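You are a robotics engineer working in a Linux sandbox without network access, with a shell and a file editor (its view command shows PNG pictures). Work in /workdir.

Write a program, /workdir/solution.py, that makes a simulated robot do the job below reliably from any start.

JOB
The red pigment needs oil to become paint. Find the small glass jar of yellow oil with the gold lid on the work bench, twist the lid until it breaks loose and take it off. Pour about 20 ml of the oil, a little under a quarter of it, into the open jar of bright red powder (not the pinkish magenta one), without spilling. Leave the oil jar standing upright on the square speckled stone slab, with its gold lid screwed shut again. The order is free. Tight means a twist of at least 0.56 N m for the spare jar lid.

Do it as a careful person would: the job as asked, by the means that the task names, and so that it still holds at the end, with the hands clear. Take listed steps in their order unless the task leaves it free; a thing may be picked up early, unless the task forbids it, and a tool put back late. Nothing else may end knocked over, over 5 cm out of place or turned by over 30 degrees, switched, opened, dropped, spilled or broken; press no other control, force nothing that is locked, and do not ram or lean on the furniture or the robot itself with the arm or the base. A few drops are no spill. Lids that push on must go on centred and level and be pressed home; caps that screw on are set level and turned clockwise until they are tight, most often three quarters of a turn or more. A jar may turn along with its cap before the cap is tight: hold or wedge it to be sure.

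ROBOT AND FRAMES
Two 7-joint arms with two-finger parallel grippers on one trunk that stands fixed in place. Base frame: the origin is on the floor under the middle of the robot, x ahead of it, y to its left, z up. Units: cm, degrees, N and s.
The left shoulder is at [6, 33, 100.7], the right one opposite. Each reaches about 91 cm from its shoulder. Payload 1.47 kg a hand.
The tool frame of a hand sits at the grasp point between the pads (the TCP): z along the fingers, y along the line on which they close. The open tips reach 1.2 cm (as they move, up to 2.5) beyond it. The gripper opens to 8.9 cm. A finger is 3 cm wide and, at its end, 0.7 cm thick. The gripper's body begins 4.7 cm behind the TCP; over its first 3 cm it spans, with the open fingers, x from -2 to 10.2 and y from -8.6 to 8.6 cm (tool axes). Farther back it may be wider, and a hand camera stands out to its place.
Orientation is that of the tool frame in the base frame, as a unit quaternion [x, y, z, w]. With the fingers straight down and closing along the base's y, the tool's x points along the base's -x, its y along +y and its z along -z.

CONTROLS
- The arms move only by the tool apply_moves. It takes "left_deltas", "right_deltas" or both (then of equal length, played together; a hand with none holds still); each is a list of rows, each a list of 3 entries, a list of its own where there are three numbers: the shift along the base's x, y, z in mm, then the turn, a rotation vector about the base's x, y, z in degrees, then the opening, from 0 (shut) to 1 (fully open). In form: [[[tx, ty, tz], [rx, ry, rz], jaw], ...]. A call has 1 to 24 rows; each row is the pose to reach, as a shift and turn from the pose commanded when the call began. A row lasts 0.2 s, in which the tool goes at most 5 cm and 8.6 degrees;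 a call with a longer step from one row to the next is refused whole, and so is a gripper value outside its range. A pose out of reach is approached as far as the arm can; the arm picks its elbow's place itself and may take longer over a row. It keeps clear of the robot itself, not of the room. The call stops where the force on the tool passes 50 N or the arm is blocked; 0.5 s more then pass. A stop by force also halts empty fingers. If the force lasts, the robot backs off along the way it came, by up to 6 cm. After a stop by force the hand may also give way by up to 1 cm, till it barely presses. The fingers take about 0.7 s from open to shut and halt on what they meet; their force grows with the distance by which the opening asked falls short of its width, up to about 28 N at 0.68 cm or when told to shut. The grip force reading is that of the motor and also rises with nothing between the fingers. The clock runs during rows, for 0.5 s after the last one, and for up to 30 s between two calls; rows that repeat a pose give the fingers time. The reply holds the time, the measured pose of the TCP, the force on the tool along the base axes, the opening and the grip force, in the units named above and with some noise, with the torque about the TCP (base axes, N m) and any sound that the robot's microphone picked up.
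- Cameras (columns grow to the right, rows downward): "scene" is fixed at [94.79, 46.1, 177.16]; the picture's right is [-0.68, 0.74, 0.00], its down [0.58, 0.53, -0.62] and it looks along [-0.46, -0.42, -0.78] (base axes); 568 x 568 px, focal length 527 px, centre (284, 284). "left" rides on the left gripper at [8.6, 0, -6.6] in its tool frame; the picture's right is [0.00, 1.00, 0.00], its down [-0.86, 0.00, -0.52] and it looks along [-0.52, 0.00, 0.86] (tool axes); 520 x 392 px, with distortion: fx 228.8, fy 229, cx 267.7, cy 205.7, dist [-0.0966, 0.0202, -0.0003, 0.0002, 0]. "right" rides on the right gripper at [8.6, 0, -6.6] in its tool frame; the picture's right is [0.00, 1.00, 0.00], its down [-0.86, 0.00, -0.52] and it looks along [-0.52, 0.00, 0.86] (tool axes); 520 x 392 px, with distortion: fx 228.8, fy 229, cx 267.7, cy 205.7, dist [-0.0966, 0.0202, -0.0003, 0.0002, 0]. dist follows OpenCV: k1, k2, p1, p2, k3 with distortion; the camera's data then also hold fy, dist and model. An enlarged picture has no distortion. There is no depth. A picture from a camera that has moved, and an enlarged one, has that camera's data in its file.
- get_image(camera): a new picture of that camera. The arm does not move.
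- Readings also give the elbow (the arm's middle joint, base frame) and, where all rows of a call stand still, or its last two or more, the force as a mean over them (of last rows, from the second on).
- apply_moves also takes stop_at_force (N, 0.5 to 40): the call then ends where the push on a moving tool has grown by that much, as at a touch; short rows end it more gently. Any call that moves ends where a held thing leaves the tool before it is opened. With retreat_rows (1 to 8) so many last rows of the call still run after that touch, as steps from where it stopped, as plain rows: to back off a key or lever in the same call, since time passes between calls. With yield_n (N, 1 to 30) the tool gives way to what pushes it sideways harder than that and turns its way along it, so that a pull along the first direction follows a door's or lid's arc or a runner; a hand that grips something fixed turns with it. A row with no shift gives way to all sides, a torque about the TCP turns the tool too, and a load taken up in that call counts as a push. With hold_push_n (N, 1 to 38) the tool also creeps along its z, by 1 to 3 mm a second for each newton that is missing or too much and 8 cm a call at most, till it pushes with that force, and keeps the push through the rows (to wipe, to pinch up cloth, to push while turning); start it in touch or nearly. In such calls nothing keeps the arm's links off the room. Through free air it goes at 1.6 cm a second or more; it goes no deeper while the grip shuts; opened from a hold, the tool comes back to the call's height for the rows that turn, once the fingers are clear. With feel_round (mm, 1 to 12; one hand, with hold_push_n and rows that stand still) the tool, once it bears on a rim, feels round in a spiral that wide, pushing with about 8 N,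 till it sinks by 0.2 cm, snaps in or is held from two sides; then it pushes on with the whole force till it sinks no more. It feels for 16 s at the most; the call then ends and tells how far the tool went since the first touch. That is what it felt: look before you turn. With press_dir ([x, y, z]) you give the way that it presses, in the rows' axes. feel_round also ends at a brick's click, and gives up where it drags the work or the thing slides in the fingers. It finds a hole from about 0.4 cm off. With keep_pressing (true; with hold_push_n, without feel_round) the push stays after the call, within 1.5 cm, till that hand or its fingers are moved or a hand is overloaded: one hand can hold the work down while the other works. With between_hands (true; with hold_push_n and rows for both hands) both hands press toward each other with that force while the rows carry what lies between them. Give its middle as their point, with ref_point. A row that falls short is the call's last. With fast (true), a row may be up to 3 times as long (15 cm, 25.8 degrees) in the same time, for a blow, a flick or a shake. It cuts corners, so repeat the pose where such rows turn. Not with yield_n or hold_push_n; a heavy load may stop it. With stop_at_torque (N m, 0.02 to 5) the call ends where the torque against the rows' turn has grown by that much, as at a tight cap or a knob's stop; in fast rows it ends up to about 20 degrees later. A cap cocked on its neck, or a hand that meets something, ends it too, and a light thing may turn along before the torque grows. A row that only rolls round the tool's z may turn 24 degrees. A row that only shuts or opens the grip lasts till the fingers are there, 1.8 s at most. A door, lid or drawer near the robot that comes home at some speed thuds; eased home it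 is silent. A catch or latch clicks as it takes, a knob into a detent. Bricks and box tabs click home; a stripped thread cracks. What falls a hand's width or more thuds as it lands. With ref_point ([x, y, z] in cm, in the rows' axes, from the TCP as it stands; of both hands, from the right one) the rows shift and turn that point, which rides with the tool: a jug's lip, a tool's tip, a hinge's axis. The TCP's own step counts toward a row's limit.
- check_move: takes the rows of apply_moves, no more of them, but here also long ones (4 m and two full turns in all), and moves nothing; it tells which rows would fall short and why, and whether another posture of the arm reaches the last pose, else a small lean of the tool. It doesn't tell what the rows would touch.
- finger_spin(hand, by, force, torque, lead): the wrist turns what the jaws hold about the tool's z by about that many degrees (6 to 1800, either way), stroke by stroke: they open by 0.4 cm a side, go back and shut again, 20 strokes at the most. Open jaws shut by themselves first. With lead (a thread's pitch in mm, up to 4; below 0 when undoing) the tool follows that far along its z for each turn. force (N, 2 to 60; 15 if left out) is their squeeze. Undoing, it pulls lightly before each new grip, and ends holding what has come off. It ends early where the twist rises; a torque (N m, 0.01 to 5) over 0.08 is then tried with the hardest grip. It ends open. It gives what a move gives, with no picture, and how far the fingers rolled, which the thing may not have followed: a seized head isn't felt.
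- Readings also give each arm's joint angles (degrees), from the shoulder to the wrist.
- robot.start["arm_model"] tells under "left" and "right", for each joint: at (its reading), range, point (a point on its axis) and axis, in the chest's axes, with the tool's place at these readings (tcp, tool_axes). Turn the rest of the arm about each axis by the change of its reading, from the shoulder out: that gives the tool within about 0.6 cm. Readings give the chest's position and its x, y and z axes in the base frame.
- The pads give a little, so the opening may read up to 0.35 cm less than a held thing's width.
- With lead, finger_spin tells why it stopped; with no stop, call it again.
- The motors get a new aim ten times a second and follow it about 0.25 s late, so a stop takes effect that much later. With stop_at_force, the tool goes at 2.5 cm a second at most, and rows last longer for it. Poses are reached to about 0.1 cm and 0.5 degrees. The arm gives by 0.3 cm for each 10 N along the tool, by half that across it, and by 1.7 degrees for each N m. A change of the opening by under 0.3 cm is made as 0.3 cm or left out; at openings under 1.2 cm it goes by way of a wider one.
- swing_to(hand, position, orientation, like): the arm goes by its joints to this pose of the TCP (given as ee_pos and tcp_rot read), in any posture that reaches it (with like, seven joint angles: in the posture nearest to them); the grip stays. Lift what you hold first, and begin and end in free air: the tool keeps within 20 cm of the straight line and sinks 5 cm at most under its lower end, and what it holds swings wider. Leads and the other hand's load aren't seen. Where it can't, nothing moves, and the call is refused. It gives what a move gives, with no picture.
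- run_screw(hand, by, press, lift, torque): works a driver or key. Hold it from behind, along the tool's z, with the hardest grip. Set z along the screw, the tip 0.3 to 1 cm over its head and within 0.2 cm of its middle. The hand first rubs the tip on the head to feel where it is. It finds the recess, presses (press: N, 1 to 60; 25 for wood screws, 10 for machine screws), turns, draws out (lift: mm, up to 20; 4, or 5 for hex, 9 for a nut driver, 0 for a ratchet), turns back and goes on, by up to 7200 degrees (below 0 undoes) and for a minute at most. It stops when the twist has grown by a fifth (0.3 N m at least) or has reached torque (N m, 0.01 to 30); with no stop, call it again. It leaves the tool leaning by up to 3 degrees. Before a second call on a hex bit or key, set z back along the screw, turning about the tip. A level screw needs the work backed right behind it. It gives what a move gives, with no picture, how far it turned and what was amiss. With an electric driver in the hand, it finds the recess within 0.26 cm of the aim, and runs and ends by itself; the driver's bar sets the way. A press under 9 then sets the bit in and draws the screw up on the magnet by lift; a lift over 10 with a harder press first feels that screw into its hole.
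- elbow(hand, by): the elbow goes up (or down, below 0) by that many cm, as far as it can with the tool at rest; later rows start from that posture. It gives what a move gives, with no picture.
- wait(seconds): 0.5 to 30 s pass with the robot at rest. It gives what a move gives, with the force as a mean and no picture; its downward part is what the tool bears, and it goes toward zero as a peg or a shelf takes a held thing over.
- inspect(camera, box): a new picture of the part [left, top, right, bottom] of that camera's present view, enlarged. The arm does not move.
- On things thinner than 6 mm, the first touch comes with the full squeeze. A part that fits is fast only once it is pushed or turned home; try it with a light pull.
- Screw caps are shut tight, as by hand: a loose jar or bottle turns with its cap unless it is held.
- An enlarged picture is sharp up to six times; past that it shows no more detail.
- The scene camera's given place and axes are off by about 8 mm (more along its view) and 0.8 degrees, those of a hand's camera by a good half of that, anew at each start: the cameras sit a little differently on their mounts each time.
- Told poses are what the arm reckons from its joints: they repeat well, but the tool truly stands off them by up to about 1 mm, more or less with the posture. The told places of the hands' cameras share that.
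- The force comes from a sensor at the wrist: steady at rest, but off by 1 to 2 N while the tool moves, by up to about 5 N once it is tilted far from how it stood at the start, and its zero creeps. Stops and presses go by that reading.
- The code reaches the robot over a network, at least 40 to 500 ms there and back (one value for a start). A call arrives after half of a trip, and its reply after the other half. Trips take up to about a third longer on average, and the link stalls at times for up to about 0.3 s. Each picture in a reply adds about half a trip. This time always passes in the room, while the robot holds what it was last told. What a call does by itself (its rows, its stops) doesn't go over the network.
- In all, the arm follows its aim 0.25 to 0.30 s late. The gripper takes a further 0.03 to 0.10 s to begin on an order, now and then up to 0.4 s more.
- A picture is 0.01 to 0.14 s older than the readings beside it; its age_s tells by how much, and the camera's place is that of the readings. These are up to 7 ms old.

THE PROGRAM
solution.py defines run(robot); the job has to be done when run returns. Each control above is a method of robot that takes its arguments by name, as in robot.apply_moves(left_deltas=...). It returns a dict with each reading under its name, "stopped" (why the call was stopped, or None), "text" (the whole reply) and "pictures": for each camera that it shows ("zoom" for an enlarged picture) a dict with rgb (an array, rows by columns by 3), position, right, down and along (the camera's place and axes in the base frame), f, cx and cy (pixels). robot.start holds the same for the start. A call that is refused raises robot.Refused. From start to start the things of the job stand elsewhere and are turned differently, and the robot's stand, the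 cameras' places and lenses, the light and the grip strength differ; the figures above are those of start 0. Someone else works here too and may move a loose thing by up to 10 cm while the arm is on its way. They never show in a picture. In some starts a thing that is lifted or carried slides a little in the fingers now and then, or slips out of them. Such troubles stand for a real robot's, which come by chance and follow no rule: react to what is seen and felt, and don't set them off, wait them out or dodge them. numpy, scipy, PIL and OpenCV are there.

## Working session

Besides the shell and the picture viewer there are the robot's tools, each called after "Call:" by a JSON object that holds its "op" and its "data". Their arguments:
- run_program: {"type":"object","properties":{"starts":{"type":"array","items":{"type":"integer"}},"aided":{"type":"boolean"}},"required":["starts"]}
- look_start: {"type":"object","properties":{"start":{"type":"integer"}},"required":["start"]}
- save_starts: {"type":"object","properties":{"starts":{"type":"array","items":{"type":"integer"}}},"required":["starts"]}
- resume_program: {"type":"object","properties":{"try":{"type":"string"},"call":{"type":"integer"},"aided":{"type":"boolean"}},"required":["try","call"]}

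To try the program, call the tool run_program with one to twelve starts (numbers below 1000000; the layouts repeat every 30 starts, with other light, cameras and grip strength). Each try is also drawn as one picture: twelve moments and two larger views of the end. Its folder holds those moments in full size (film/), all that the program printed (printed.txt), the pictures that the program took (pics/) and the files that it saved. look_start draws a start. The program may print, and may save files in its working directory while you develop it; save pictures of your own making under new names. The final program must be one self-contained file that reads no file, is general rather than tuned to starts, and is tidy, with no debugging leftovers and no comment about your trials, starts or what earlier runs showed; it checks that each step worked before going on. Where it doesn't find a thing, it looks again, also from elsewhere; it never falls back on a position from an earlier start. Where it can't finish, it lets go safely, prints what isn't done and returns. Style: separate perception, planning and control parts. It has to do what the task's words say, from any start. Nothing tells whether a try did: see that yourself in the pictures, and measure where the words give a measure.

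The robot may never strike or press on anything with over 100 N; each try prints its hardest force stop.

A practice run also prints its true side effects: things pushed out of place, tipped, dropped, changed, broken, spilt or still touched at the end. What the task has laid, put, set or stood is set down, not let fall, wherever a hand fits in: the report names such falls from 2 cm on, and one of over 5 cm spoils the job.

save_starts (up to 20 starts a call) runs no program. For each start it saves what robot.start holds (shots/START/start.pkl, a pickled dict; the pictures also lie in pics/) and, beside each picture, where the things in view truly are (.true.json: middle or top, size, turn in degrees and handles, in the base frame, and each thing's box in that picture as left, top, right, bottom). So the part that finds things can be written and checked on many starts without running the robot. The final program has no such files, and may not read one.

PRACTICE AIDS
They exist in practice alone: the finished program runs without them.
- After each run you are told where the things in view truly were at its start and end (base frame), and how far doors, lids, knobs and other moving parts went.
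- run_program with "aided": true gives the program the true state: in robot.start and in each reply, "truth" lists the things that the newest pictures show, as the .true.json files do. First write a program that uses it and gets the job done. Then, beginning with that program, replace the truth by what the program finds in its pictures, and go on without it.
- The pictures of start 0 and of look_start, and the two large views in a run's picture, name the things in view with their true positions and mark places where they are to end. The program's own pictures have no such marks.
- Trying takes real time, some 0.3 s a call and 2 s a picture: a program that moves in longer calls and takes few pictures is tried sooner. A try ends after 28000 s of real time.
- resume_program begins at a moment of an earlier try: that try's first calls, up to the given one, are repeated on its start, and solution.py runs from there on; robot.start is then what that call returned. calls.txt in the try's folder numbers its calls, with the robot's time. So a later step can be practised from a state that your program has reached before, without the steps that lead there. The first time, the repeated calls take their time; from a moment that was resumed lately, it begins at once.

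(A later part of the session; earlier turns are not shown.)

```bash
cd /workdir; ls; ls runs; cat dev/kin.py; cat dev/lib.py
```

```text
dev
pics
runs
shots
solution.py
start0
003_start1
004_start25
005_start25
006_start25
007_start25
008_start25
009_start25
010_start25
011_start1
011_start3
012_start0
012_start11
012_start13
012_start17
012_start2
012_start22
012_start25
012_start28
012_start7
012_start9
013_start1
import numpy as np
from scipy.spatial.transform import Rotation as Rot
def rodr(a,t):
    x,y,z=a; K=np.array([[0,-z,y],[z,0,-x],[-y,x,0]])
    return np.eye(3)+np.sin(t)*K+(1-np.cos(t))*K@K
class Chain:
    def __init__(s,start,hand):
        m=start['arm_model'][hand]; c=np.array(start['chest position'])
        s.at=np.array(m['at']); s.axis=np.array(m['axis']); s.axis/=np.linalg.norm(s.axis,axis=1)[:,None]
        s.point=np.array(m['point'])+c; s.tcp=np.array(m['tcp'])+c
        s.R=Rot.from_matrix(np.array(m['tool_axes']).T).as_matrix(); s.rng=np.array(m['range'])
    def fk(s,q):
        R=np.eye(3); t=np.zeros(3); P=[];A=[]
        for a,p,d in zip(s.axis,s.point,np.radians(q-s.at)):
            P.append(R@p+t); A.append(R@a)
            Ri=rodr(a,d); t=R@(p-Ri@p)+t; R=R@Ri
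        return R@s.tcp+t, R@s.R, np.array(P), np.array(A)
    def ik(s,p,R,q0,iters=100,pref=None):
        q=np.array(q0,float)
        for i in range(iters):
            x,Rx,P,A=s.fk(q)
            e=np.r_[(p-x)/30,Rot.from_matrix(R@Rx.T).as_rotvec()]
            if np.linalg.norm(e)<1e-4 and (pref is None or i>30): break
            J=np.vstack([np.cross(A,x-P).T/30,A.T])
            Ji=J.T@np.linalg.inv(J@J.T+1e-3*np.eye(6))
            dq=Ji@e
            if pref is not None and i<30: dq+=0.3*(np.eye(7)-np.linalg.pinv(J)@J)@np.radians(pref-q)
            dq*=min(1,0.3/max(np.abs(dq).max(),1e-9))
            q=np.clip(q+np.degrees(dq),s.rng[:,0]+2,s.rng[:,1]-2)
        return q,np.linalg.norm(e)
def side(az,pitch):
    az,p=np.radians([az,pitch])
    z=np.array([np.cos(az)*np.cos(p),np.sin(az)*np.cos(p),-np.sin(p)])
    x=np.array([np.cos(az)*np.sin(p),np.sin(az)*np.sin(p),np.cos(p)])
    return np.c_[x,np.cross(z,x),z]
import numpy as np, pickle, json
from scipy.spatial.transform import Rotation as Rot
from kin import *
np.set_printoptions(precision=2,suppress=True,linewidth=200)
def down(az):
    "tool down, camera (tool x) towards azimuth az"
    a=np.radians(az); x=np.array([np.cos(a),np.sin(a),0]); z=np.array([0,0,-1.])
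    return np.c_[x,np.cross(z,x),z]
def proj(p,X):
    d=np.array(X)-p['position']; z=d@p['along']
    x,y=(d@p['right'])/z,(d@p['down'])/z
    if 'dist' in p:
        k=p['dist']; r2=x*x+y*y; s=1+k[0]*r2+k[1]*r2*r2; x,y=x*s,y*s
    return p['cx']+p['f']*x, p['cy']+p.get('fy',p['f'])*y
class B:
    def __init__(s,robot):
        s.r=robot; s.last=robot.start; s.grip={h:(1.0 if robot.start[h+'_grasp_force']<3 else 0.) for h in('left','right')}
        s.truth=robot.start.get('truth')
    def call(s,name,show=None,**k):
        r=getattr(s.r,name)(**k)
        if 'left_ee_pos' in r: s.last=r
        if r.get('truth'): s.truth=r['truth']
        if r.get('stopped'): print('  STOP',name,r['stopped'])
        std=('time_s','left_','right_','chest')
        ex=[l for l in r['text'].split('\n') if not l.startswith(std) and 'joints allow' not in l and 'times; it has' not in l]
        if ex: print('  ',name,ex)
        return r
    def T(s): return {t['name']:t for t in s.truth}
    def pose(s,h): return np.array(s.last[h+'_ee_pos']),Rot.from_quat(s.last[h+'_tcp_rot']).as_matrix()
    def show(s,h,msg=''):
        r=s.last; print(msg,h,'t',r['time_s'],'p',r[h+'_ee_pos'],'q',r[h+'_tcp_rot'],'F',r[h+'_force'],'T',r[h+'_wrist_torque'],'w',r[h+'_grip_width'],'g',r[h+'_grasp_force'],'J',r[h+'_joint angles'])
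    def rows(s,h,p,R,grip,step=3.,rstep=7.):
        p0,R0=s.pose(h); d=np.zeros(3) if p is None else np.array(p)-p0
        rv=np.zeros(3) if R is None else Rot.from_matrix(R@R0.T).as_rotvec(degrees=True)
        n=int(np.ceil(max(np.linalg.norm(d)/step,np.linalg.norm(rv)/rstep,1)))
        return [[list(d*10*k/n),list(rv*k/n),grip] for k in range(1,n+1)]
    def move(s,h,p=None,R=None,grip=None,step=3.,rstep=7.,**k):
        if grip is not None: s.grip[h]=grip
        while True:
            rows=s.rows(h,p,R,s.grip[h],step,rstep)
            r=s.call('apply_moves',**{h+'_deltas':rows[:24]},**k)
            if len(rows)<=24 or r['stopped']: return r
    def shift(s,h,d,rv=(0,0,0),n=1,grip=None,**k):
        if grip is not None: s.grip[h]=grip
        return s.call('apply_moves',**{h+'_deltas':[[list(np.array(d)*10.*i/n),list(np.array(rv)*1.*i/n),s.grip[h]] for i in range(1,n+1)]},**k)
    def swing(s,h,p,R,like=None):
        k={} if like is None else {'like':[float(x) for x in like]}
        return s.call('swing_to',hand=h,position=[float(x) for x in p],orientation=[float(x) for x in Rot.from_matrix(R).as_quat()],**k)
    def pic(s,c): return s.call('get_image',camera=c)['pictures'][c]
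    def zoom(s,c,p,X,half):
        u,v=proj(p,X); H,W=p['rgb'].shape[:2]; hv=half*H/W
        u=np.clip(u,half,W-half); v=np.clip(v,hv,H-hv)
        return s.call('inspect',camera=c,box=[int(u-half),int(v-hv),int(u+half),int(v+hv)])['pictures']['zoom']
    def roll(s,h,deg,**k):
        n=int(np.ceil(abs(deg)/22)); z=s.pose(h)[1][:,2]
        return s.shift(h,[0,0,0],z*deg,n=n,**k)
    def lid(s):
        T=s.T()
        for n in('spare jar','spare jar lid'):
            if n in T: print('   truth',{k:v for k,v in T[n].items() if k!='size'})
def rot(axis,deg): return Rot.from_rotvec(np.array(axis)/np.linalg.norm(axis)*np.radians(deg)).as_matrix()
def hd(az): return np.array([np.cos(np.radians(az)),np.sin(np.radians(az)),0.])
def path(b,h,poses,**k):
    for i in range(0,len(poses),24):
        p0,R0=b.pose(h)
        r=b.call('apply_moves',**{h+'_deltas':[[list((p-p0)*10),list(Rot.from_matrix(R@R0.T).as_rotvec(degrees=True)),b.grip[h]] for p,R in poses[i:i+24]]},**k)
    return r
```

```bash
cd /workdir; cat dev/aided.py; cat solution.py; ls runs/013_start1 runs/013_start1/pics
```

```text
from lib import *
SH={'left':np.array([6,33.]),'right':np.array([6,-33.])}
def azim(v): return np.degrees(np.arctan2(v[1],v[0]))
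def segd(p,a,b):
    t=np.clip((p-a)@(b-a)/max((b-a)@(b-a),1e-9),0,1); return np.linalg.norm(a+t*(b-a)-p)
class A(B):
    def __init__(s,robot):
        super().__init__(robot); s.known={t['name']:t for t in s.truth}; s.ch={h:Chain(robot.start,h) for h in SH}; s.rel={}; s.n=0; s.saved=[]
    def call(s,name,**k):
        r=getattr(s.r,name)(**k); s.n+=1
        if 'left_ee_pos' in r: s.last=r
        if r.get('stopped'): print('  STOP',s.n,name,r['stopped'][:110])
        std=('time_s','left_','right_','chest','stopped in','taken')
        ex=[l for l in r['text'].split('\n') if not l.startswith(std) and 'joints allow' not in l and 'times; it has' not in l]
        if ex: print('  ',s.n,name,ex)
        for t in r.get('truth') or []:
            o=s.known.get(t['name'])
            if o and t['name'] not in('spare jar','spare jar lid') and np.linalg.norm(np.array(o['centre'])-t['centre'])>.25: print('  MOVED',s.n,s.last['time_s'],t['name'],o['centre'],t['centre'])
            s.known[t['name']]=t
        if 'left_ee_pos' in r:
          for h,(n,ref,t0) in list(s.rel.items()):
            p,R=s.pose(h); v=R.T@(np.array(s.known[n]['centre'])-p)
            if np.linalg.norm(v-ref)>0.2:
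                print('  SLIDE call',s.n,'t',r['time_s'],'held since',t0,h,n,'by',v-ref,'tilt',s.known[n]['tilt'],'w',r[h+'_grip_width'],'z',s.known[n]['foot_top_z']); s.rel[h]=(n,v,t0)
        for c,p in r.get('pictures',{}).items():
            s.saved.append(dict(pic=p,cam=k.get('camera'),tag=getattr(s,'tag',''),known=dict(s.known),last={a:b for a,b in s.last.items() if a not in('pictures','truth','text')}))
        return r
    def hold(s,h,n):
        p,R=s.pose(h); s.rel[h]=(n,R.T@(np.array(s.known[n]['centre'])-p),s.last['time_s'])
    def xy(s,n): return np.array(s.known[n]['centre'][:2])
    def snap(s,c,tag): s.tag=tag; return s.pic(c)
def job(robot):
    b=A(robot)
    try: steps(b)
    finally: pickle.dump(dict(start={k:v for k,v in robot.start.items()},shots=b.saved),open('shots.pkl','wb'))
def carry(b,h,goal,zgoal):
    for k in range(3):
        J=b.xy('spare jar'); a0=azim(J-SH[h]); R=side(a0,75); p=np.r_[J,112]
        if k==0:
            q,e=b.ch[h].ik(p,R,[a0*(1 if h=='right' else -1),15,0,80,0,60,0]); b.swing(h,p,R,q)
        else: b.move(h,p,R)
        b.snap(h,'top')
        if np.linalg.norm(J-b.xy('spare jar'))<.2: break
        print('  jar was moved',J,b.xy('spare jar'))
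    z0=b.known['spare jar']['foot_top_z'][0]
    b.move(h,np.r_[J,z0+13]-hd(a0)*1.5,R); b.snap(h,'near')
    b.move(h,np.r_[J,z0+6.1],R,step=1.5); b.shift(h,[0,0,0],grip=0); b.show(h,'grip'); b.hold(h,'spare jar'); b.snap(h,'held')
    up=max(z0,zgoal)+1.8+6.1
    b.move(h,np.r_[J,up],R,step=1)
    red=b.xy('red pigment jar'); way=[goal]
    if segd(red,J,goal)<13:
        c=[np.array([x,y]) for x in range(34,62,2) for y in range(-40,15,2)]
        way=[max(c,key=lambda w:min(13,segd(red,J,w),segd(red,w,goal))*10-np.linalg.norm(w-J)-np.linalg.norm(w-goal)),goal]
    for w in way: b.move(h,np.r_[w,up],side(azim(w-SH[h]),75),step=2.5)
    b.snap(h,'carried')
    b.shift(h,[0,0,zgoal+6.1-up-0.5],n=12,stop_at_force=3); b.show(h,'down'); b.rel.pop(h)
    b.shift(h,[0,0,0],grip=1); b.shift(h,[0,0,16],n=6); b.snap(h,'placed'); print(b.known['spare jar'])
def steps(b):
    J=b.xy('spare jar'); red=b.xy('red pigment jar')
    c=[(np.array([x,y]),az) for x in range(42,53,2) for y in range(-6,8,2) for az in (50,55,60,65,70)]
    W,az=max(c,key=lambda c:min(17,segd(red,c[0],c[0]-hd(c[1])[:2]*35))*10-np.linalg.norm(c[0]-[46,0])-.2*abs(c[1]-62))
    print('W',W,az,'jar',J,'red',red)
    h='right' if J[1]<-3 else 'left'
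    b.move('left' if h=='right' else 'right',[36,28,122] if h=='right' else [34,-30,122])
    carry(b,h,W*1.,86)
    if h=='left': b.move('left',[42,24,116])
    J=b.xy('spare jar'); R=side(az,8); d=hd(az); g=np.r_[J,90.7]-d*0.8
    p=g-d*12+[0,0,14]
    q,e=b.ch['right'].ik(p,R,[15,0,0,150,118,62,-150]); b.swing('right',p,R,q); b.show('right','pre')
    pr=b.snap('right','far'); b.zoom('right',pr,np.r_[J,91],50)
    b.move('right',g-d*12,R); pr=b.snap('right','low'); b.zoom('right',pr,np.r_[J,91],75)
    J=b.xy('spare jar'); g=np.r_[J,90.7]-d*0.8
    b.move('right',g,R,step=1.5); b.shift('right',[0,0,0],grip=0); b.snap('right','gripped'); b.show('right','grip')
    J=b.xy('spare jar'); p=np.r_[J,108]
    q,e=b.ch['left'].ik(p,down(az),[30,15,0,75,0,88,100]); b.swing('left',p,down(az),q); b.snap('left','overlid')
    b.move('left',np.r_[J,99],down(az),grip=.85); b.snap('left','overlid2')
    b.move('left',np.r_[J,96],down(az-50),step=1); b.shift('left',[0,0,0],grip=0)
    r=b.shift('left',[0,0,.38],[0,0,104],n=20); b.show('left','turned'); print(b.known['spare jar lid'])
    r=b.shift('left',[0,0,1.5],n=10,stop_at_force=4); b.hold('left','spare jar lid')
    b.move('left',np.r_[J,100],down(az)); b.snap('left','lidheld'); b.snap('right','lidover')
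    b.move('left',np.r_[J+d[:2]*5,106],down(az)); b.move('left',np.r_[J+[-2,18],106],down(az))
    b.snap('right','open'); b.call('inspect',camera='right',box=[150,150,390,331])
    b.hold('right','spare jar')
    p0,R0=b.pose('right'); u=hd(az-90); J3=np.array(b.known['spare jar']['centre'])
    lip=R0.T@(J3+[0,0,4.3]+u*2.6-p0)
    def pose(t,up=0):
        Rr=rot(d,t)@R0
        return np.r_[b.xy('red pigment jar'),97.5]-u*0.7+[0,0,4.2+up+max(0,(66-t))*0.12]-Rr@lip,Rr
    b.move('right',p0+[0,0,18],step=2.5); b.snap('right','lifted'); b.move('right',*pose(0,4),step=2.5); b.snap('right','pre0')
    path(b,'right',[pose(a,4+a/15) for a in np.linspace(0,45,9)[1:]]); b.snap('right','pre45'); b.show('right','45')
    path(b,'right',[pose(a,(72-a)/27*7) for a in np.linspace(45,72,15)[1:]]); b.show('right','72')
    b.call('wait',seconds=6); b.snap('right','pouring')
    path(b,'right',[pose(a,(72-a)/18) for a in np.linspace(72,0,14)[1:]]); b.snap('right','after')
    b.move('right',p0+[0,0,18],R0,step=2.5); b.move('right',p0+[0,0,2.5],R0,step=2.5); b.snap('right','back')
    b.shift('right',[0,0,-2.6],n=13,stop_at_force=3); b.show('right','set'); b.rel.pop('right')
    b.shift('right',[0,0,0],grip=.9); print(b.known['spare jar']); b.move('right',p0,R0); b.shift('right',[0,0,0],grip=0)
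    b.snap('right','reseated'); b.call('inspect',camera='right',box=[150,150,390,331])
    J=b.xy('spare jar'); pl,Rl=b.pose('left'); off=Rl.T@(np.array(b.known['spare jar lid']['centre'])-pl); print('lid off',off,b.known['spare jar lid'])
    Rl=down(az+50); b.move('left',np.r_[J+d[:2]*5,106],down(az)); b.move('left',np.r_[J,100],down(az)); b.snap('left','lidback'); b.snap('right','lidback')
    b.move('left',np.r_[J,96.3]-Rl@off,Rl)
    b.shift('left',[0,0,-2.2],n=15,stop_at_force=4); b.show('left','touch'); b.rel.pop('left'); print(b.known['spare jar lid'])
    for k in range(4):
        r=b.shift('left',[0,0,-.37],[0,0,-100],n=24,stop_at_torque=0.75,hold_push_n=5); b.show('left','screw'); print(b.known['spare jar lid'])
        b.shift('left',[0,0,0],grip=.82)
        if r['stopped']: break
        b.move('left',np.r_[J,95.9],down(az+50)); b.shift('left',[0,0,0],grip=0)
    b.move('left',np.r_[J,99],down(az),grip=1); b.move('left',np.r_[J,112],down(az))
    b.shift('right',[0,0,0],grip=1); b.shift('right',-d*10+[0,0,1],n=5); b.shift('right',[-3,-8,18],n=6)
    carry(b,'left',b.xy('granite grinding slab'),88)
import sys, contextlib; sys.path.insert(0,'/workdir/dev')
from aided import *
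def run(robot):
  with open('log.txt','w') as f, contextlib.redirect_stdout(f):
    st=pickle.load(open('/workdir/shots/1/start.pkl','rb'))
    robot.start['arm_model']=st['arm_model']
    b=A(robot); b.known.update({t['name']:t for t in json.load(open('/workdir/shots/1/pics/000_scene.true.json'))['things'] if t['name'] not in b.known})
    try: go(b)
    finally: pickle.dump(dict(shots=b.saved),open('shots.pkl','wb'))
def campose(X,az,elev,dist,pitch):
    "camera at dist from X, seen from azimuth az+180; tool side(az,pitch)"
    R=side(az,pitch); c=np.array(X)-dist*(hd(az)*np.cos(np.radians(elev))-np.array([0,0,np.sin(np.radians(elev))]))
    return c-R@[8.6,0,-6.6],R
def go(b):
    b.show('left'); b.show('right')
    b.move('left',[42,20,88.2]); b.shift('left',[0,0,0],grip=1); b.shift('left',[0,0,25],n=8)
    J=b.xy('spare jar'); az=55; d=hd(az)
    b.shift('right',[0,0,0],grip=1)
    for back,up in ((0,0),(0,3),(1.5,3),(0,6),(3,7),(8,0),(16,0)):
        b.move('right',np.r_[J,90.7+up]-d*(0.8+back),side(az,8)); pr=b.snap('right','r%s_%s'%(back,up))
        b.zoom('right',pr,np.r_[J,92 if back>5 else 93.3],130*9/(9+back+up*.8))
    b.shift('right',[0,0,20],n=6); b.shift('right',[0,-10,0],n=6)
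    for a,elev,dist,pitch in ((-30,90,9,70),(-30,90,14,70),(-30,90,22,70),(30,90,9,70),(-80,90,9,70)):
        b.move('left',[44,2,118],side(a,pitch))
        b.move('left',*campose(np.r_[J,94.6],a,elev,dist,pitch),stop_at_force=5); pr=b.snap('left','l%s_%s'%(a,dist))
        b.zoom('left',pr,np.r_[J,94.6],130*9/dist)
    b.move('left',[44,22,118],side(0,80))
    red=b.xy('red pigment jar')
    for a,elev,dist,pitch in ((55,20,25,8),(55,45,18,15),(55,70,16,30),(55,90,14,55),(55,90,24,55)):
        b.move('right',*campose(np.r_[red,94.6]+[0,0,0],a,elev,dist,pitch),stop_at_force=5); pr=b.snap('right','red%s_%s'%(elev,dist))
        b.zoom('right',pr,np.r_[red,93],150*14/dist)
runs/013_start1:
calls.txt
film
film.png
log.txt
pics
printed.txt
shots.pkl
solution.py

runs/013_start1/pics:
048_right.json
048_right.png
055_right.json
055_right.png
056_zoom.json
056_zoom.png
058_right.json
058_right.png
059_zoom.json
059_zoom.png
061_right.json
061_right.png
062_zoom.json
062_zoom.png
065_right.json
065_right.png
066_zoom.json
066_zoom.png
068_right.json
068_right.png
069_zoom.json
069_zoom.png
071_right.json
071_right.png
072_zoom.json
072_zoom.png
075_right.json
075_right.png
076_zoom.json
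076_zoom.png
083_left.json
083_left.png
084_zoom.json
084_zoom.png
088_left.json
088_left.png
089_zoom.json
089_zoom.png
093_left.json
093_left.png
094_zoom.json
094_zoom.png
098_left.json
098_left.png
099_zoom.json
099_zoom.png
103_left.json
103_left.png
104_zoom.json
104_zoom.png
108_right.json
108_right.png
109_zoom.json
109_zoom.png
111_right.json
111_right.png
112_zoom.json
112_zoom.png
115_right.json
115_right.png
116_zoom.json
116_zoom.png
118_right.json
118_right.png
119_zoom.json
119_zoom.png
121_right.json
121_right.png
122_zoom.json
122_zoom.png
```

```bash
cd /workdir; cat runs/013_start1/log.txt | cut -c1-250; cat dev/mont.py; cd runs/013_start1/pics; python3 /workdir/dev/mont.py /workdir/pics/m1.png 3 520 056_zoom.png 059_zoom.png 062_zoom.png 066_zoom.png 069_zoom.png 072_zoom.png 076_zoom.png 084_zoom.png 089_zoom.png 094_zoom.png 099_zoom.png 104_zoom.png
```

```text
 left t 55.2 p [42.02, 20.09, 106.02] q [0.887, 0.462, -0.003, 0.002] F [-0.2, 0.3, -0.2] T [-0.04, -0.03, 0.0] w 6.04 g 24.9 J [25.2, -18.8, -4.8, 120.6, -1.2, 78.2, 75.9]
 right t 55.2 p [43.63, 1.5, 90.69] q [0.67, 0.349, 0.581, -0.303] F [0.7, -1.1, 0.8] T [-0.04, -0.02, 0.08] w 6.69 g 27.8 J [14.9, 3.8, 19.6, 152.0, 156.1, 58.8, -171.4]
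   23 apply_moves ["right hand out of reach, approached as far as the arm can: row 3 (row 3: the arm would meet the robot's body; short by 0.8 cm and 0.0 degrees)"]
  MOVED 62 166.7 dried dye root [76.2, -23.8, 95.2] [75.6, -23.3, 95.1]
  MOVED 62 166.7 dried dye root [75.6, -23.3, 95.1] [76.2, -23.8, 95.2]
  MOVED 63 166.7 dried dye root [76.2, -23.8, 95.2] [75.6, -23.3, 95.1]
  MOVED 63 166.7 dried dye root [75.6, -23.3, 95.1] [76.2, -23.8, 95.2]
import sys, cv2, numpy as np
def mont(files, cols, out, w):
    ims=[]
    for f in files:
        i=cv2.imread(f); h=int(i.shape[0]*w/i.shape[1])
        i=cv2.resize(i,(w,h),interpolation=cv2.INTER_AREA if w<i.shape[1] else cv2.INTER_CUBIC)
        cv2.putText(i,f[-32:],(3,14),0,0.45,(0,255,255),1); ims.append(i)
    rows=[]
    for k in range(0,len(ims),cols):
        r=ims[k:k+cols]; H=max(i.shape[0] for i in r); row=np.zeros((H,w*cols,3),np.uint8)
        for j,i in enumerate(r): row[:i.shape[0],j*w:j*w+w]=i
        rows.append(row)
    cv2.imwrite(out,np.vstack(rows))
if __name__=='__main__':
    mont(sys.argv[4:],int(sys.argv[2]),sys.argv[1],int(sys.argv[3]))
```

View /workdir/pics/m1.png

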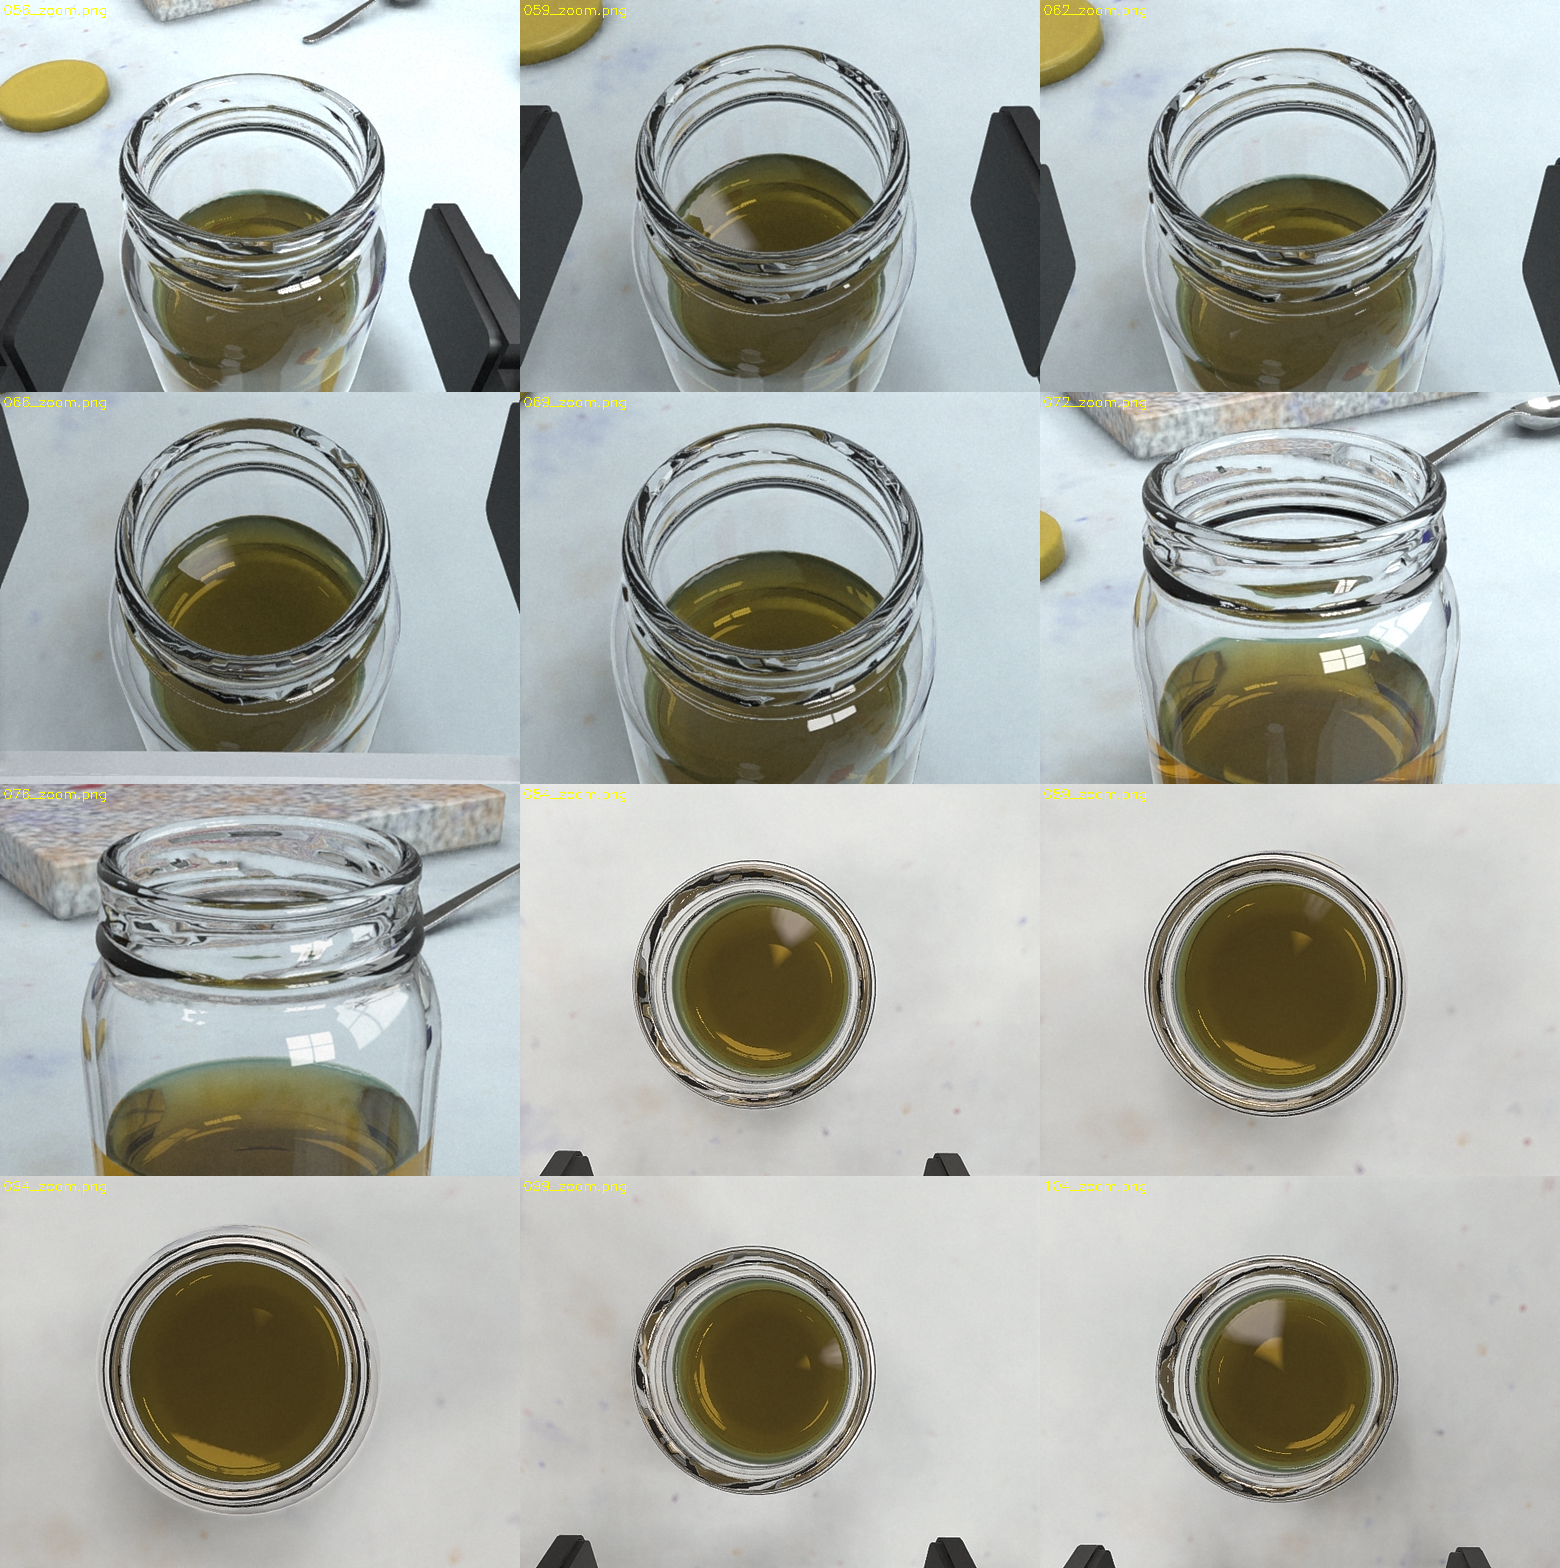

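```bash
cd /workdir/runs/013_start1/pics; python3 /workdir/dev/mont.py /workdir/pics/m1.png 3 520 108_right.png 109_zoom.png 112_zoom.png 116_zoom.png 119_zoom.png 122_zoom.png; python3 -c "
import pickle
d=pickle.load(open('../shots.pkl','rb'))
for s in d['shots']:
    p=s['pic']; print(s['tag'],s['cam'],p['rgb'].shape,[round(x,2) for x in p['position']],round(p['f'],1),round(p['cx'],1),round(p['cy'],1),s['known']['spare jar']['centre'],s['known']['spare jar']['tilt'])
print(d['shots'][0]['pic'].keys(), d['shots'][1]['pic'].keys())
print(d['shots'][-1]['known']['red pigment jar'])
print(d['shots'][-1]['known']['spare jar'])
"
```

```text
r0_0 right (392, 520, 3) [np.float64(40.58), np.float64(-2.87), np.float64(100.06)] 228.8 267.7 205.7 [44.1, 2.1, 90.3] 0
r0_0 right (392, 520, 3) [np.float64(40.58), np.float64(-2.87), np.float64(100.06)] 429.5 259.4 123.6 [44.1, 2.1, 90.3] 0
r0_3 right (392, 520, 3) [np.float64(40.55), np.float64(-2.98), np.float64(103.11)] 228.8 267.7 205.7 [44.1, 2.1, 90.3] 0
r0_3 right (392, 520, 3) [np.float64(40.55), np.float64(-2.98), np.float64(103.1)] 545.5 260.5 4.6 [44.1, 2.1, 90.3] 0
r1.5_3 right (392, 520, 3) [np.float64(39.73), np.float64(-4.11), np.float64(103.05)] 228.8 267.7 205.7 [44.1, 2.1, 90.3] 0
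r1.5_3 right (392, 520, 3) [np.float64(39.73), np.float64(-4.11), np.float64(103.04)] 628.1 263.6 40.9 [44.1, 2.1, 90.3] 0
r0_6 right (392, 520, 3) [np.float64(40.65), np.float64(-2.92), np.float64(106.17)] 228.8 267.7 205.7 [44.1, 2.1, 90.3] 0
r0_6 right (392, 520, 3) [np.float64(40.65), np.float64(-2.93), np.float64(106.16)] 643.2 262.1 -116.5 [44.1, 2.1, 90.3] 0
r3_7 right (392, 520, 3) [np.float64(38.75), np.float64(-5.35), np.float64(106.98)] 228.8 267.7 205.7 [44.1, 2.1, 90.3] 0
r3_7 right (392, 520, 3) [np.float64(38.76), np.float64(-5.37), np.float64(106.96)] 860.6 256.9 -72.8 [44.1, 2.1, 90.3] 0
r8_0 right (392, 520, 3) [np.float64(35.99), np.float64(-9.48), np.float64(100.05)] 228.8 267.7 205.7 [44.1, 2.1, 90.3] 0
r8_0 right (392, 520, 3) [np.float64(35.99), np.float64(-9.48), np.float64(100.07)] 842.5 258.9 341.8 [44.1, 2.1, 90.3] 0
r16_0 right (392, 520, 3) [np.float64(31.91), np.float64(-15.45), np.float64(100.09)] 228.8 267.7 205.7 [44.1, 2.1, 90.3] 0
r16_0 right (392, 520, 3) [np.float64(31.92), np.float64(-15.43), np.float64(100.09)] 1230.8 264.0 610.6 [44.1, 2.1, 90.3] 0
l-30_9 left (392, 520, 3) [np.float64(44.08), np.float64(2.17), np.float64(103.6)] 228.8 267.7 205.7 [44.1, 2.1, 90.3] 0
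l-30_9 left (392, 520, 3) [np.float64(44.08), np.float64(2.17), np.float64(103.61)] 427.6 259.3 290.5 [44.1, 2.1, 90.3] 0
l-30_14 left (392, 520, 3) [np.float64(44.11), np.float64(2.13), np.float64(108.71)] 228.8 267.7 205.7 [44.1, 2.1, 90.3] 0
l-30_14 left (392, 520, 3) [np.float64(44.11), np.float64(2.13), np.float64(108.71)] 688.4 260.8 338.5 [44.1, 2.1, 90.3] 0
l-30_22 left (392, 520, 3) [np.float64(44.18), np.float64(2.17), np.float64(116.58)] 228.8 267.7 205.7 [44.1, 2.1, 90.3] 0
l-30_22 left (392, 520, 3) [np.float64(44.18), np.float64(2.17), np.float64(116.59)] 1086.0 258.5 413.7 [44.1, 2.1, 90.3] 0
l30_9 left (392, 520, 3) [np.float64(44.17), np.float64(2.15), np.float64(103.59)] 228.8 267.7 205.7 [44.1, 2.1, 90.3] 0
l30_9 left (392, 520, 3) [np.float64(44.15), np.float64(2.12), np.float64(103.59)] 428.4 261.5 282.6 [44.1, 2.1, 90.3] 0
l-80_9 left (392, 520, 3) [np.float64(44.09), np.float64(2.17), np.float64(103.66)] 228.8 267.7 205.7 [44.1, 2.1, 90.3] 0
l-80_9 left (392, 520, 3) [np.float64(44.08), np.float64(2.17), np.float64(103.67)] 427.5 261.6 292.6 [44.1, 2.1, 90.3] 0
red20_25 right (392, 520, 3) [np.float64(33.09), np.float64(-44.17), np.float64(103.03)] 228.8 267.7 205.7 [44.1, 2.1, 90.3] 0
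red20_25 right (392, 520, 3) [np.float64(33.09), np.float64(-44.17), np.float64(103.04)] 676.4 259.2 396.6 [44.1, 2.1, 90.3] 0
red45_18 right (392, 520, 3) [np.float64(39.37), np.float64(-35.52), np.float64(107.31)] 228.8 267.7 205.7 [44.1, 2.1, 90.3] 0
red45_18 right (392, 520, 3) [np.float64(39.36), np.float64(-35.52), np.float64(107.31)] 487.3 264.0 176.8 [44.1, 2.1, 90.3] 0
red70_16 right (392, 520, 3) [np.float64(43.33), np.float64(-29.49), np.float64(109.58)] 228.8 267.7 205.7 [44.1, 2.1, 90.3] 0
red70_16 right (392, 520, 3) [np.float64(43.33), np.float64(-29.5), np.float64(109.57)] 424.7 261.5 112.0 [44.1, 2.1, 90.3] 0
red90_14 right (392, 520, 3) [np.float64(46.66), np.float64(-25.03), np.float64(108.47)] 228.8 267.7 205.7 [44.1, 2.1, 90.3] 0
red90_14 right (392, 520, 3) [np.float64(46.66), np.float64(-25.04), np.float64(108.48)] 369.5 263.2 168.0 [44.1, 2.1, 90.3] 0
red90_24 right (392, 520, 3) [np.float64(46.67), np.float64(-24.93), np.float64(118.5)] 228.8 267.7 205.7 [44.1, 2.1, 90.3] 0
red90_24 right (392, 520, 3) [np.float64(46.67), np.float64(-24.93), np.float64(118.49)] 662.6 260.6 151.1 [44.1, 2.1, 90.3] 0
dict_keys(['position', 'right', 'down', 'along', 'f', 'cx', 'cy', 'fy', 'dist', 'model', 'age_s', 'rgb']) dict_keys(['position', 'right', 'down', 'along', 'f', 'cx', 'cy', 'age_s', 'rgb'])
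{'name': 'red pigment jar', 'centre': [46.6, -25.0, 91.7], 'size': [8.3, 8.3, 11.5], 'yaw': -180.0, 'tilt': 0, 'foot_top_z': [86.0, 97.5]}
{'name': 'spare jar', 'centre': [44.1, 2.1, 90.3], 'size': [6.7, 6.7, 8.6], 'yaw': 40.0, 'tilt': 0, 'foot_top_z': [86.0, 94.6]}
```

View /workdir/pics/m1.png

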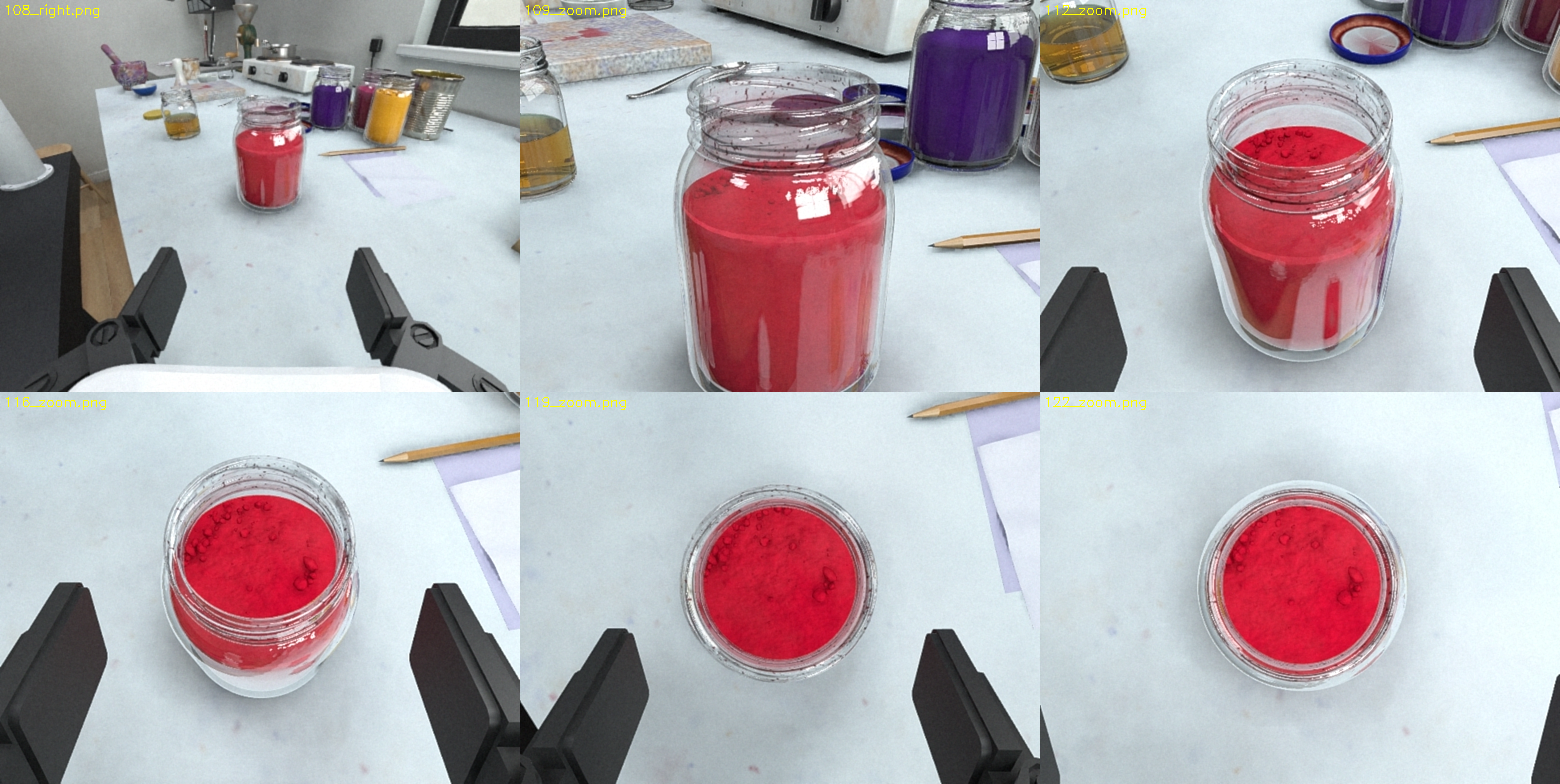

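```bash
cd /workdir; cat > dev/geo.py <<'E'
import pickle, numpy as np, cv2
from scipy.optimize import least_squares
from scipy.spatial.transform import Rotation as Rot
from scipy.ndimage import map_coordinates, gaussian_filter
d=pickle.load(open('runs/013_start1/shots.pkl','rb'))
S={s['tag']:s for s in d['shots'] if 'dist' not in s['pic']}
def oil_edge(p,angs):
    g=p['rgb'].astype(float); b=gaussian_filter(g[...,2],0.8); r=gaussian_filter(g[...,0],0.8)
    m=((r-b>25)&(b<70)).astype(np.uint8)
    n,l,st,c=cv2.connectedComponentsWithStats(m)
    return b,r,l,st,c
out=[]
pts={}
for t in ('l-30_9','l-30_14','l30_9','l-80_9'):
    p=S[t]['pic']; b,r,l,st,c=oil_edge(p,0); k=1+np.argmax(st[1:,4]); cc=np.array([st[k,0]+st[k,2]/2,st[k,1]+st[k,3]/2]); R0=st[k,2]/2
    P=[]
    for a in np.radians(np.arange(0,360,5)):
        s=np.arange(R0-8,R0+14,.25); x=cc[0]+s*np.cos(a); y=cc[1]+s*np.sin(a)
        v=map_coordinates(b,[y,x],order=1); gr=np.gradient(v); 
        i=np.argmax(gr*(np.maximum.accumulate(v)<150)); P.append((x[i],y[i]))
    pts[t]=np.array(P)
for t in ('r0_0','r0_3','r1.5_3','r0_6','r3_7'):
    p=S[t]['pic']; b,r,l,st,c=oil_edge(p,0)
    P=[]
    for x in range(205,305,3):
        v=b[:,x]; ys=np.where((v<75)&(r[:,x]-v>15))[0]; ys=[y for y in ys if y>110 and (v[y:y+14]<110).all()]
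        y0=ys[0]; s=np.arange(y0-22,y0+2,.25); vv=map_coordinates(b,[s,np.full_like(s,x)],order=1); gr=-np.gradient(vv); i=np.argmax(gr); P.append((x,s[i]))
    pts[t]=np.array(P)
ims=[]
for t,P in pts.items():
    im=cv2.resize(S[t]['pic']['rgb'][...,::-1],None,fx=2,fy=2,interpolation=cv2.INTER_CUBIC)
    for x,y in P: cv2.circle(im,(int(x*2+1),int(y*2+1)),1,(0,0,255),-1)
    ims.append(im[60:680,220:840])
cv2.imwrite('pics/m1.png',cv2.resize(np.vstack([np.hstack(ims[i:i+3]) for i in (0,3,6)]),None,fx=.8,fy=.8,interpolation=cv2.INTER_AREA))
pickle.dump(pts,open('dev/geo_pts.pkl','wb'))
E
python3 dev/geo.py
```

```text
(no output)
```

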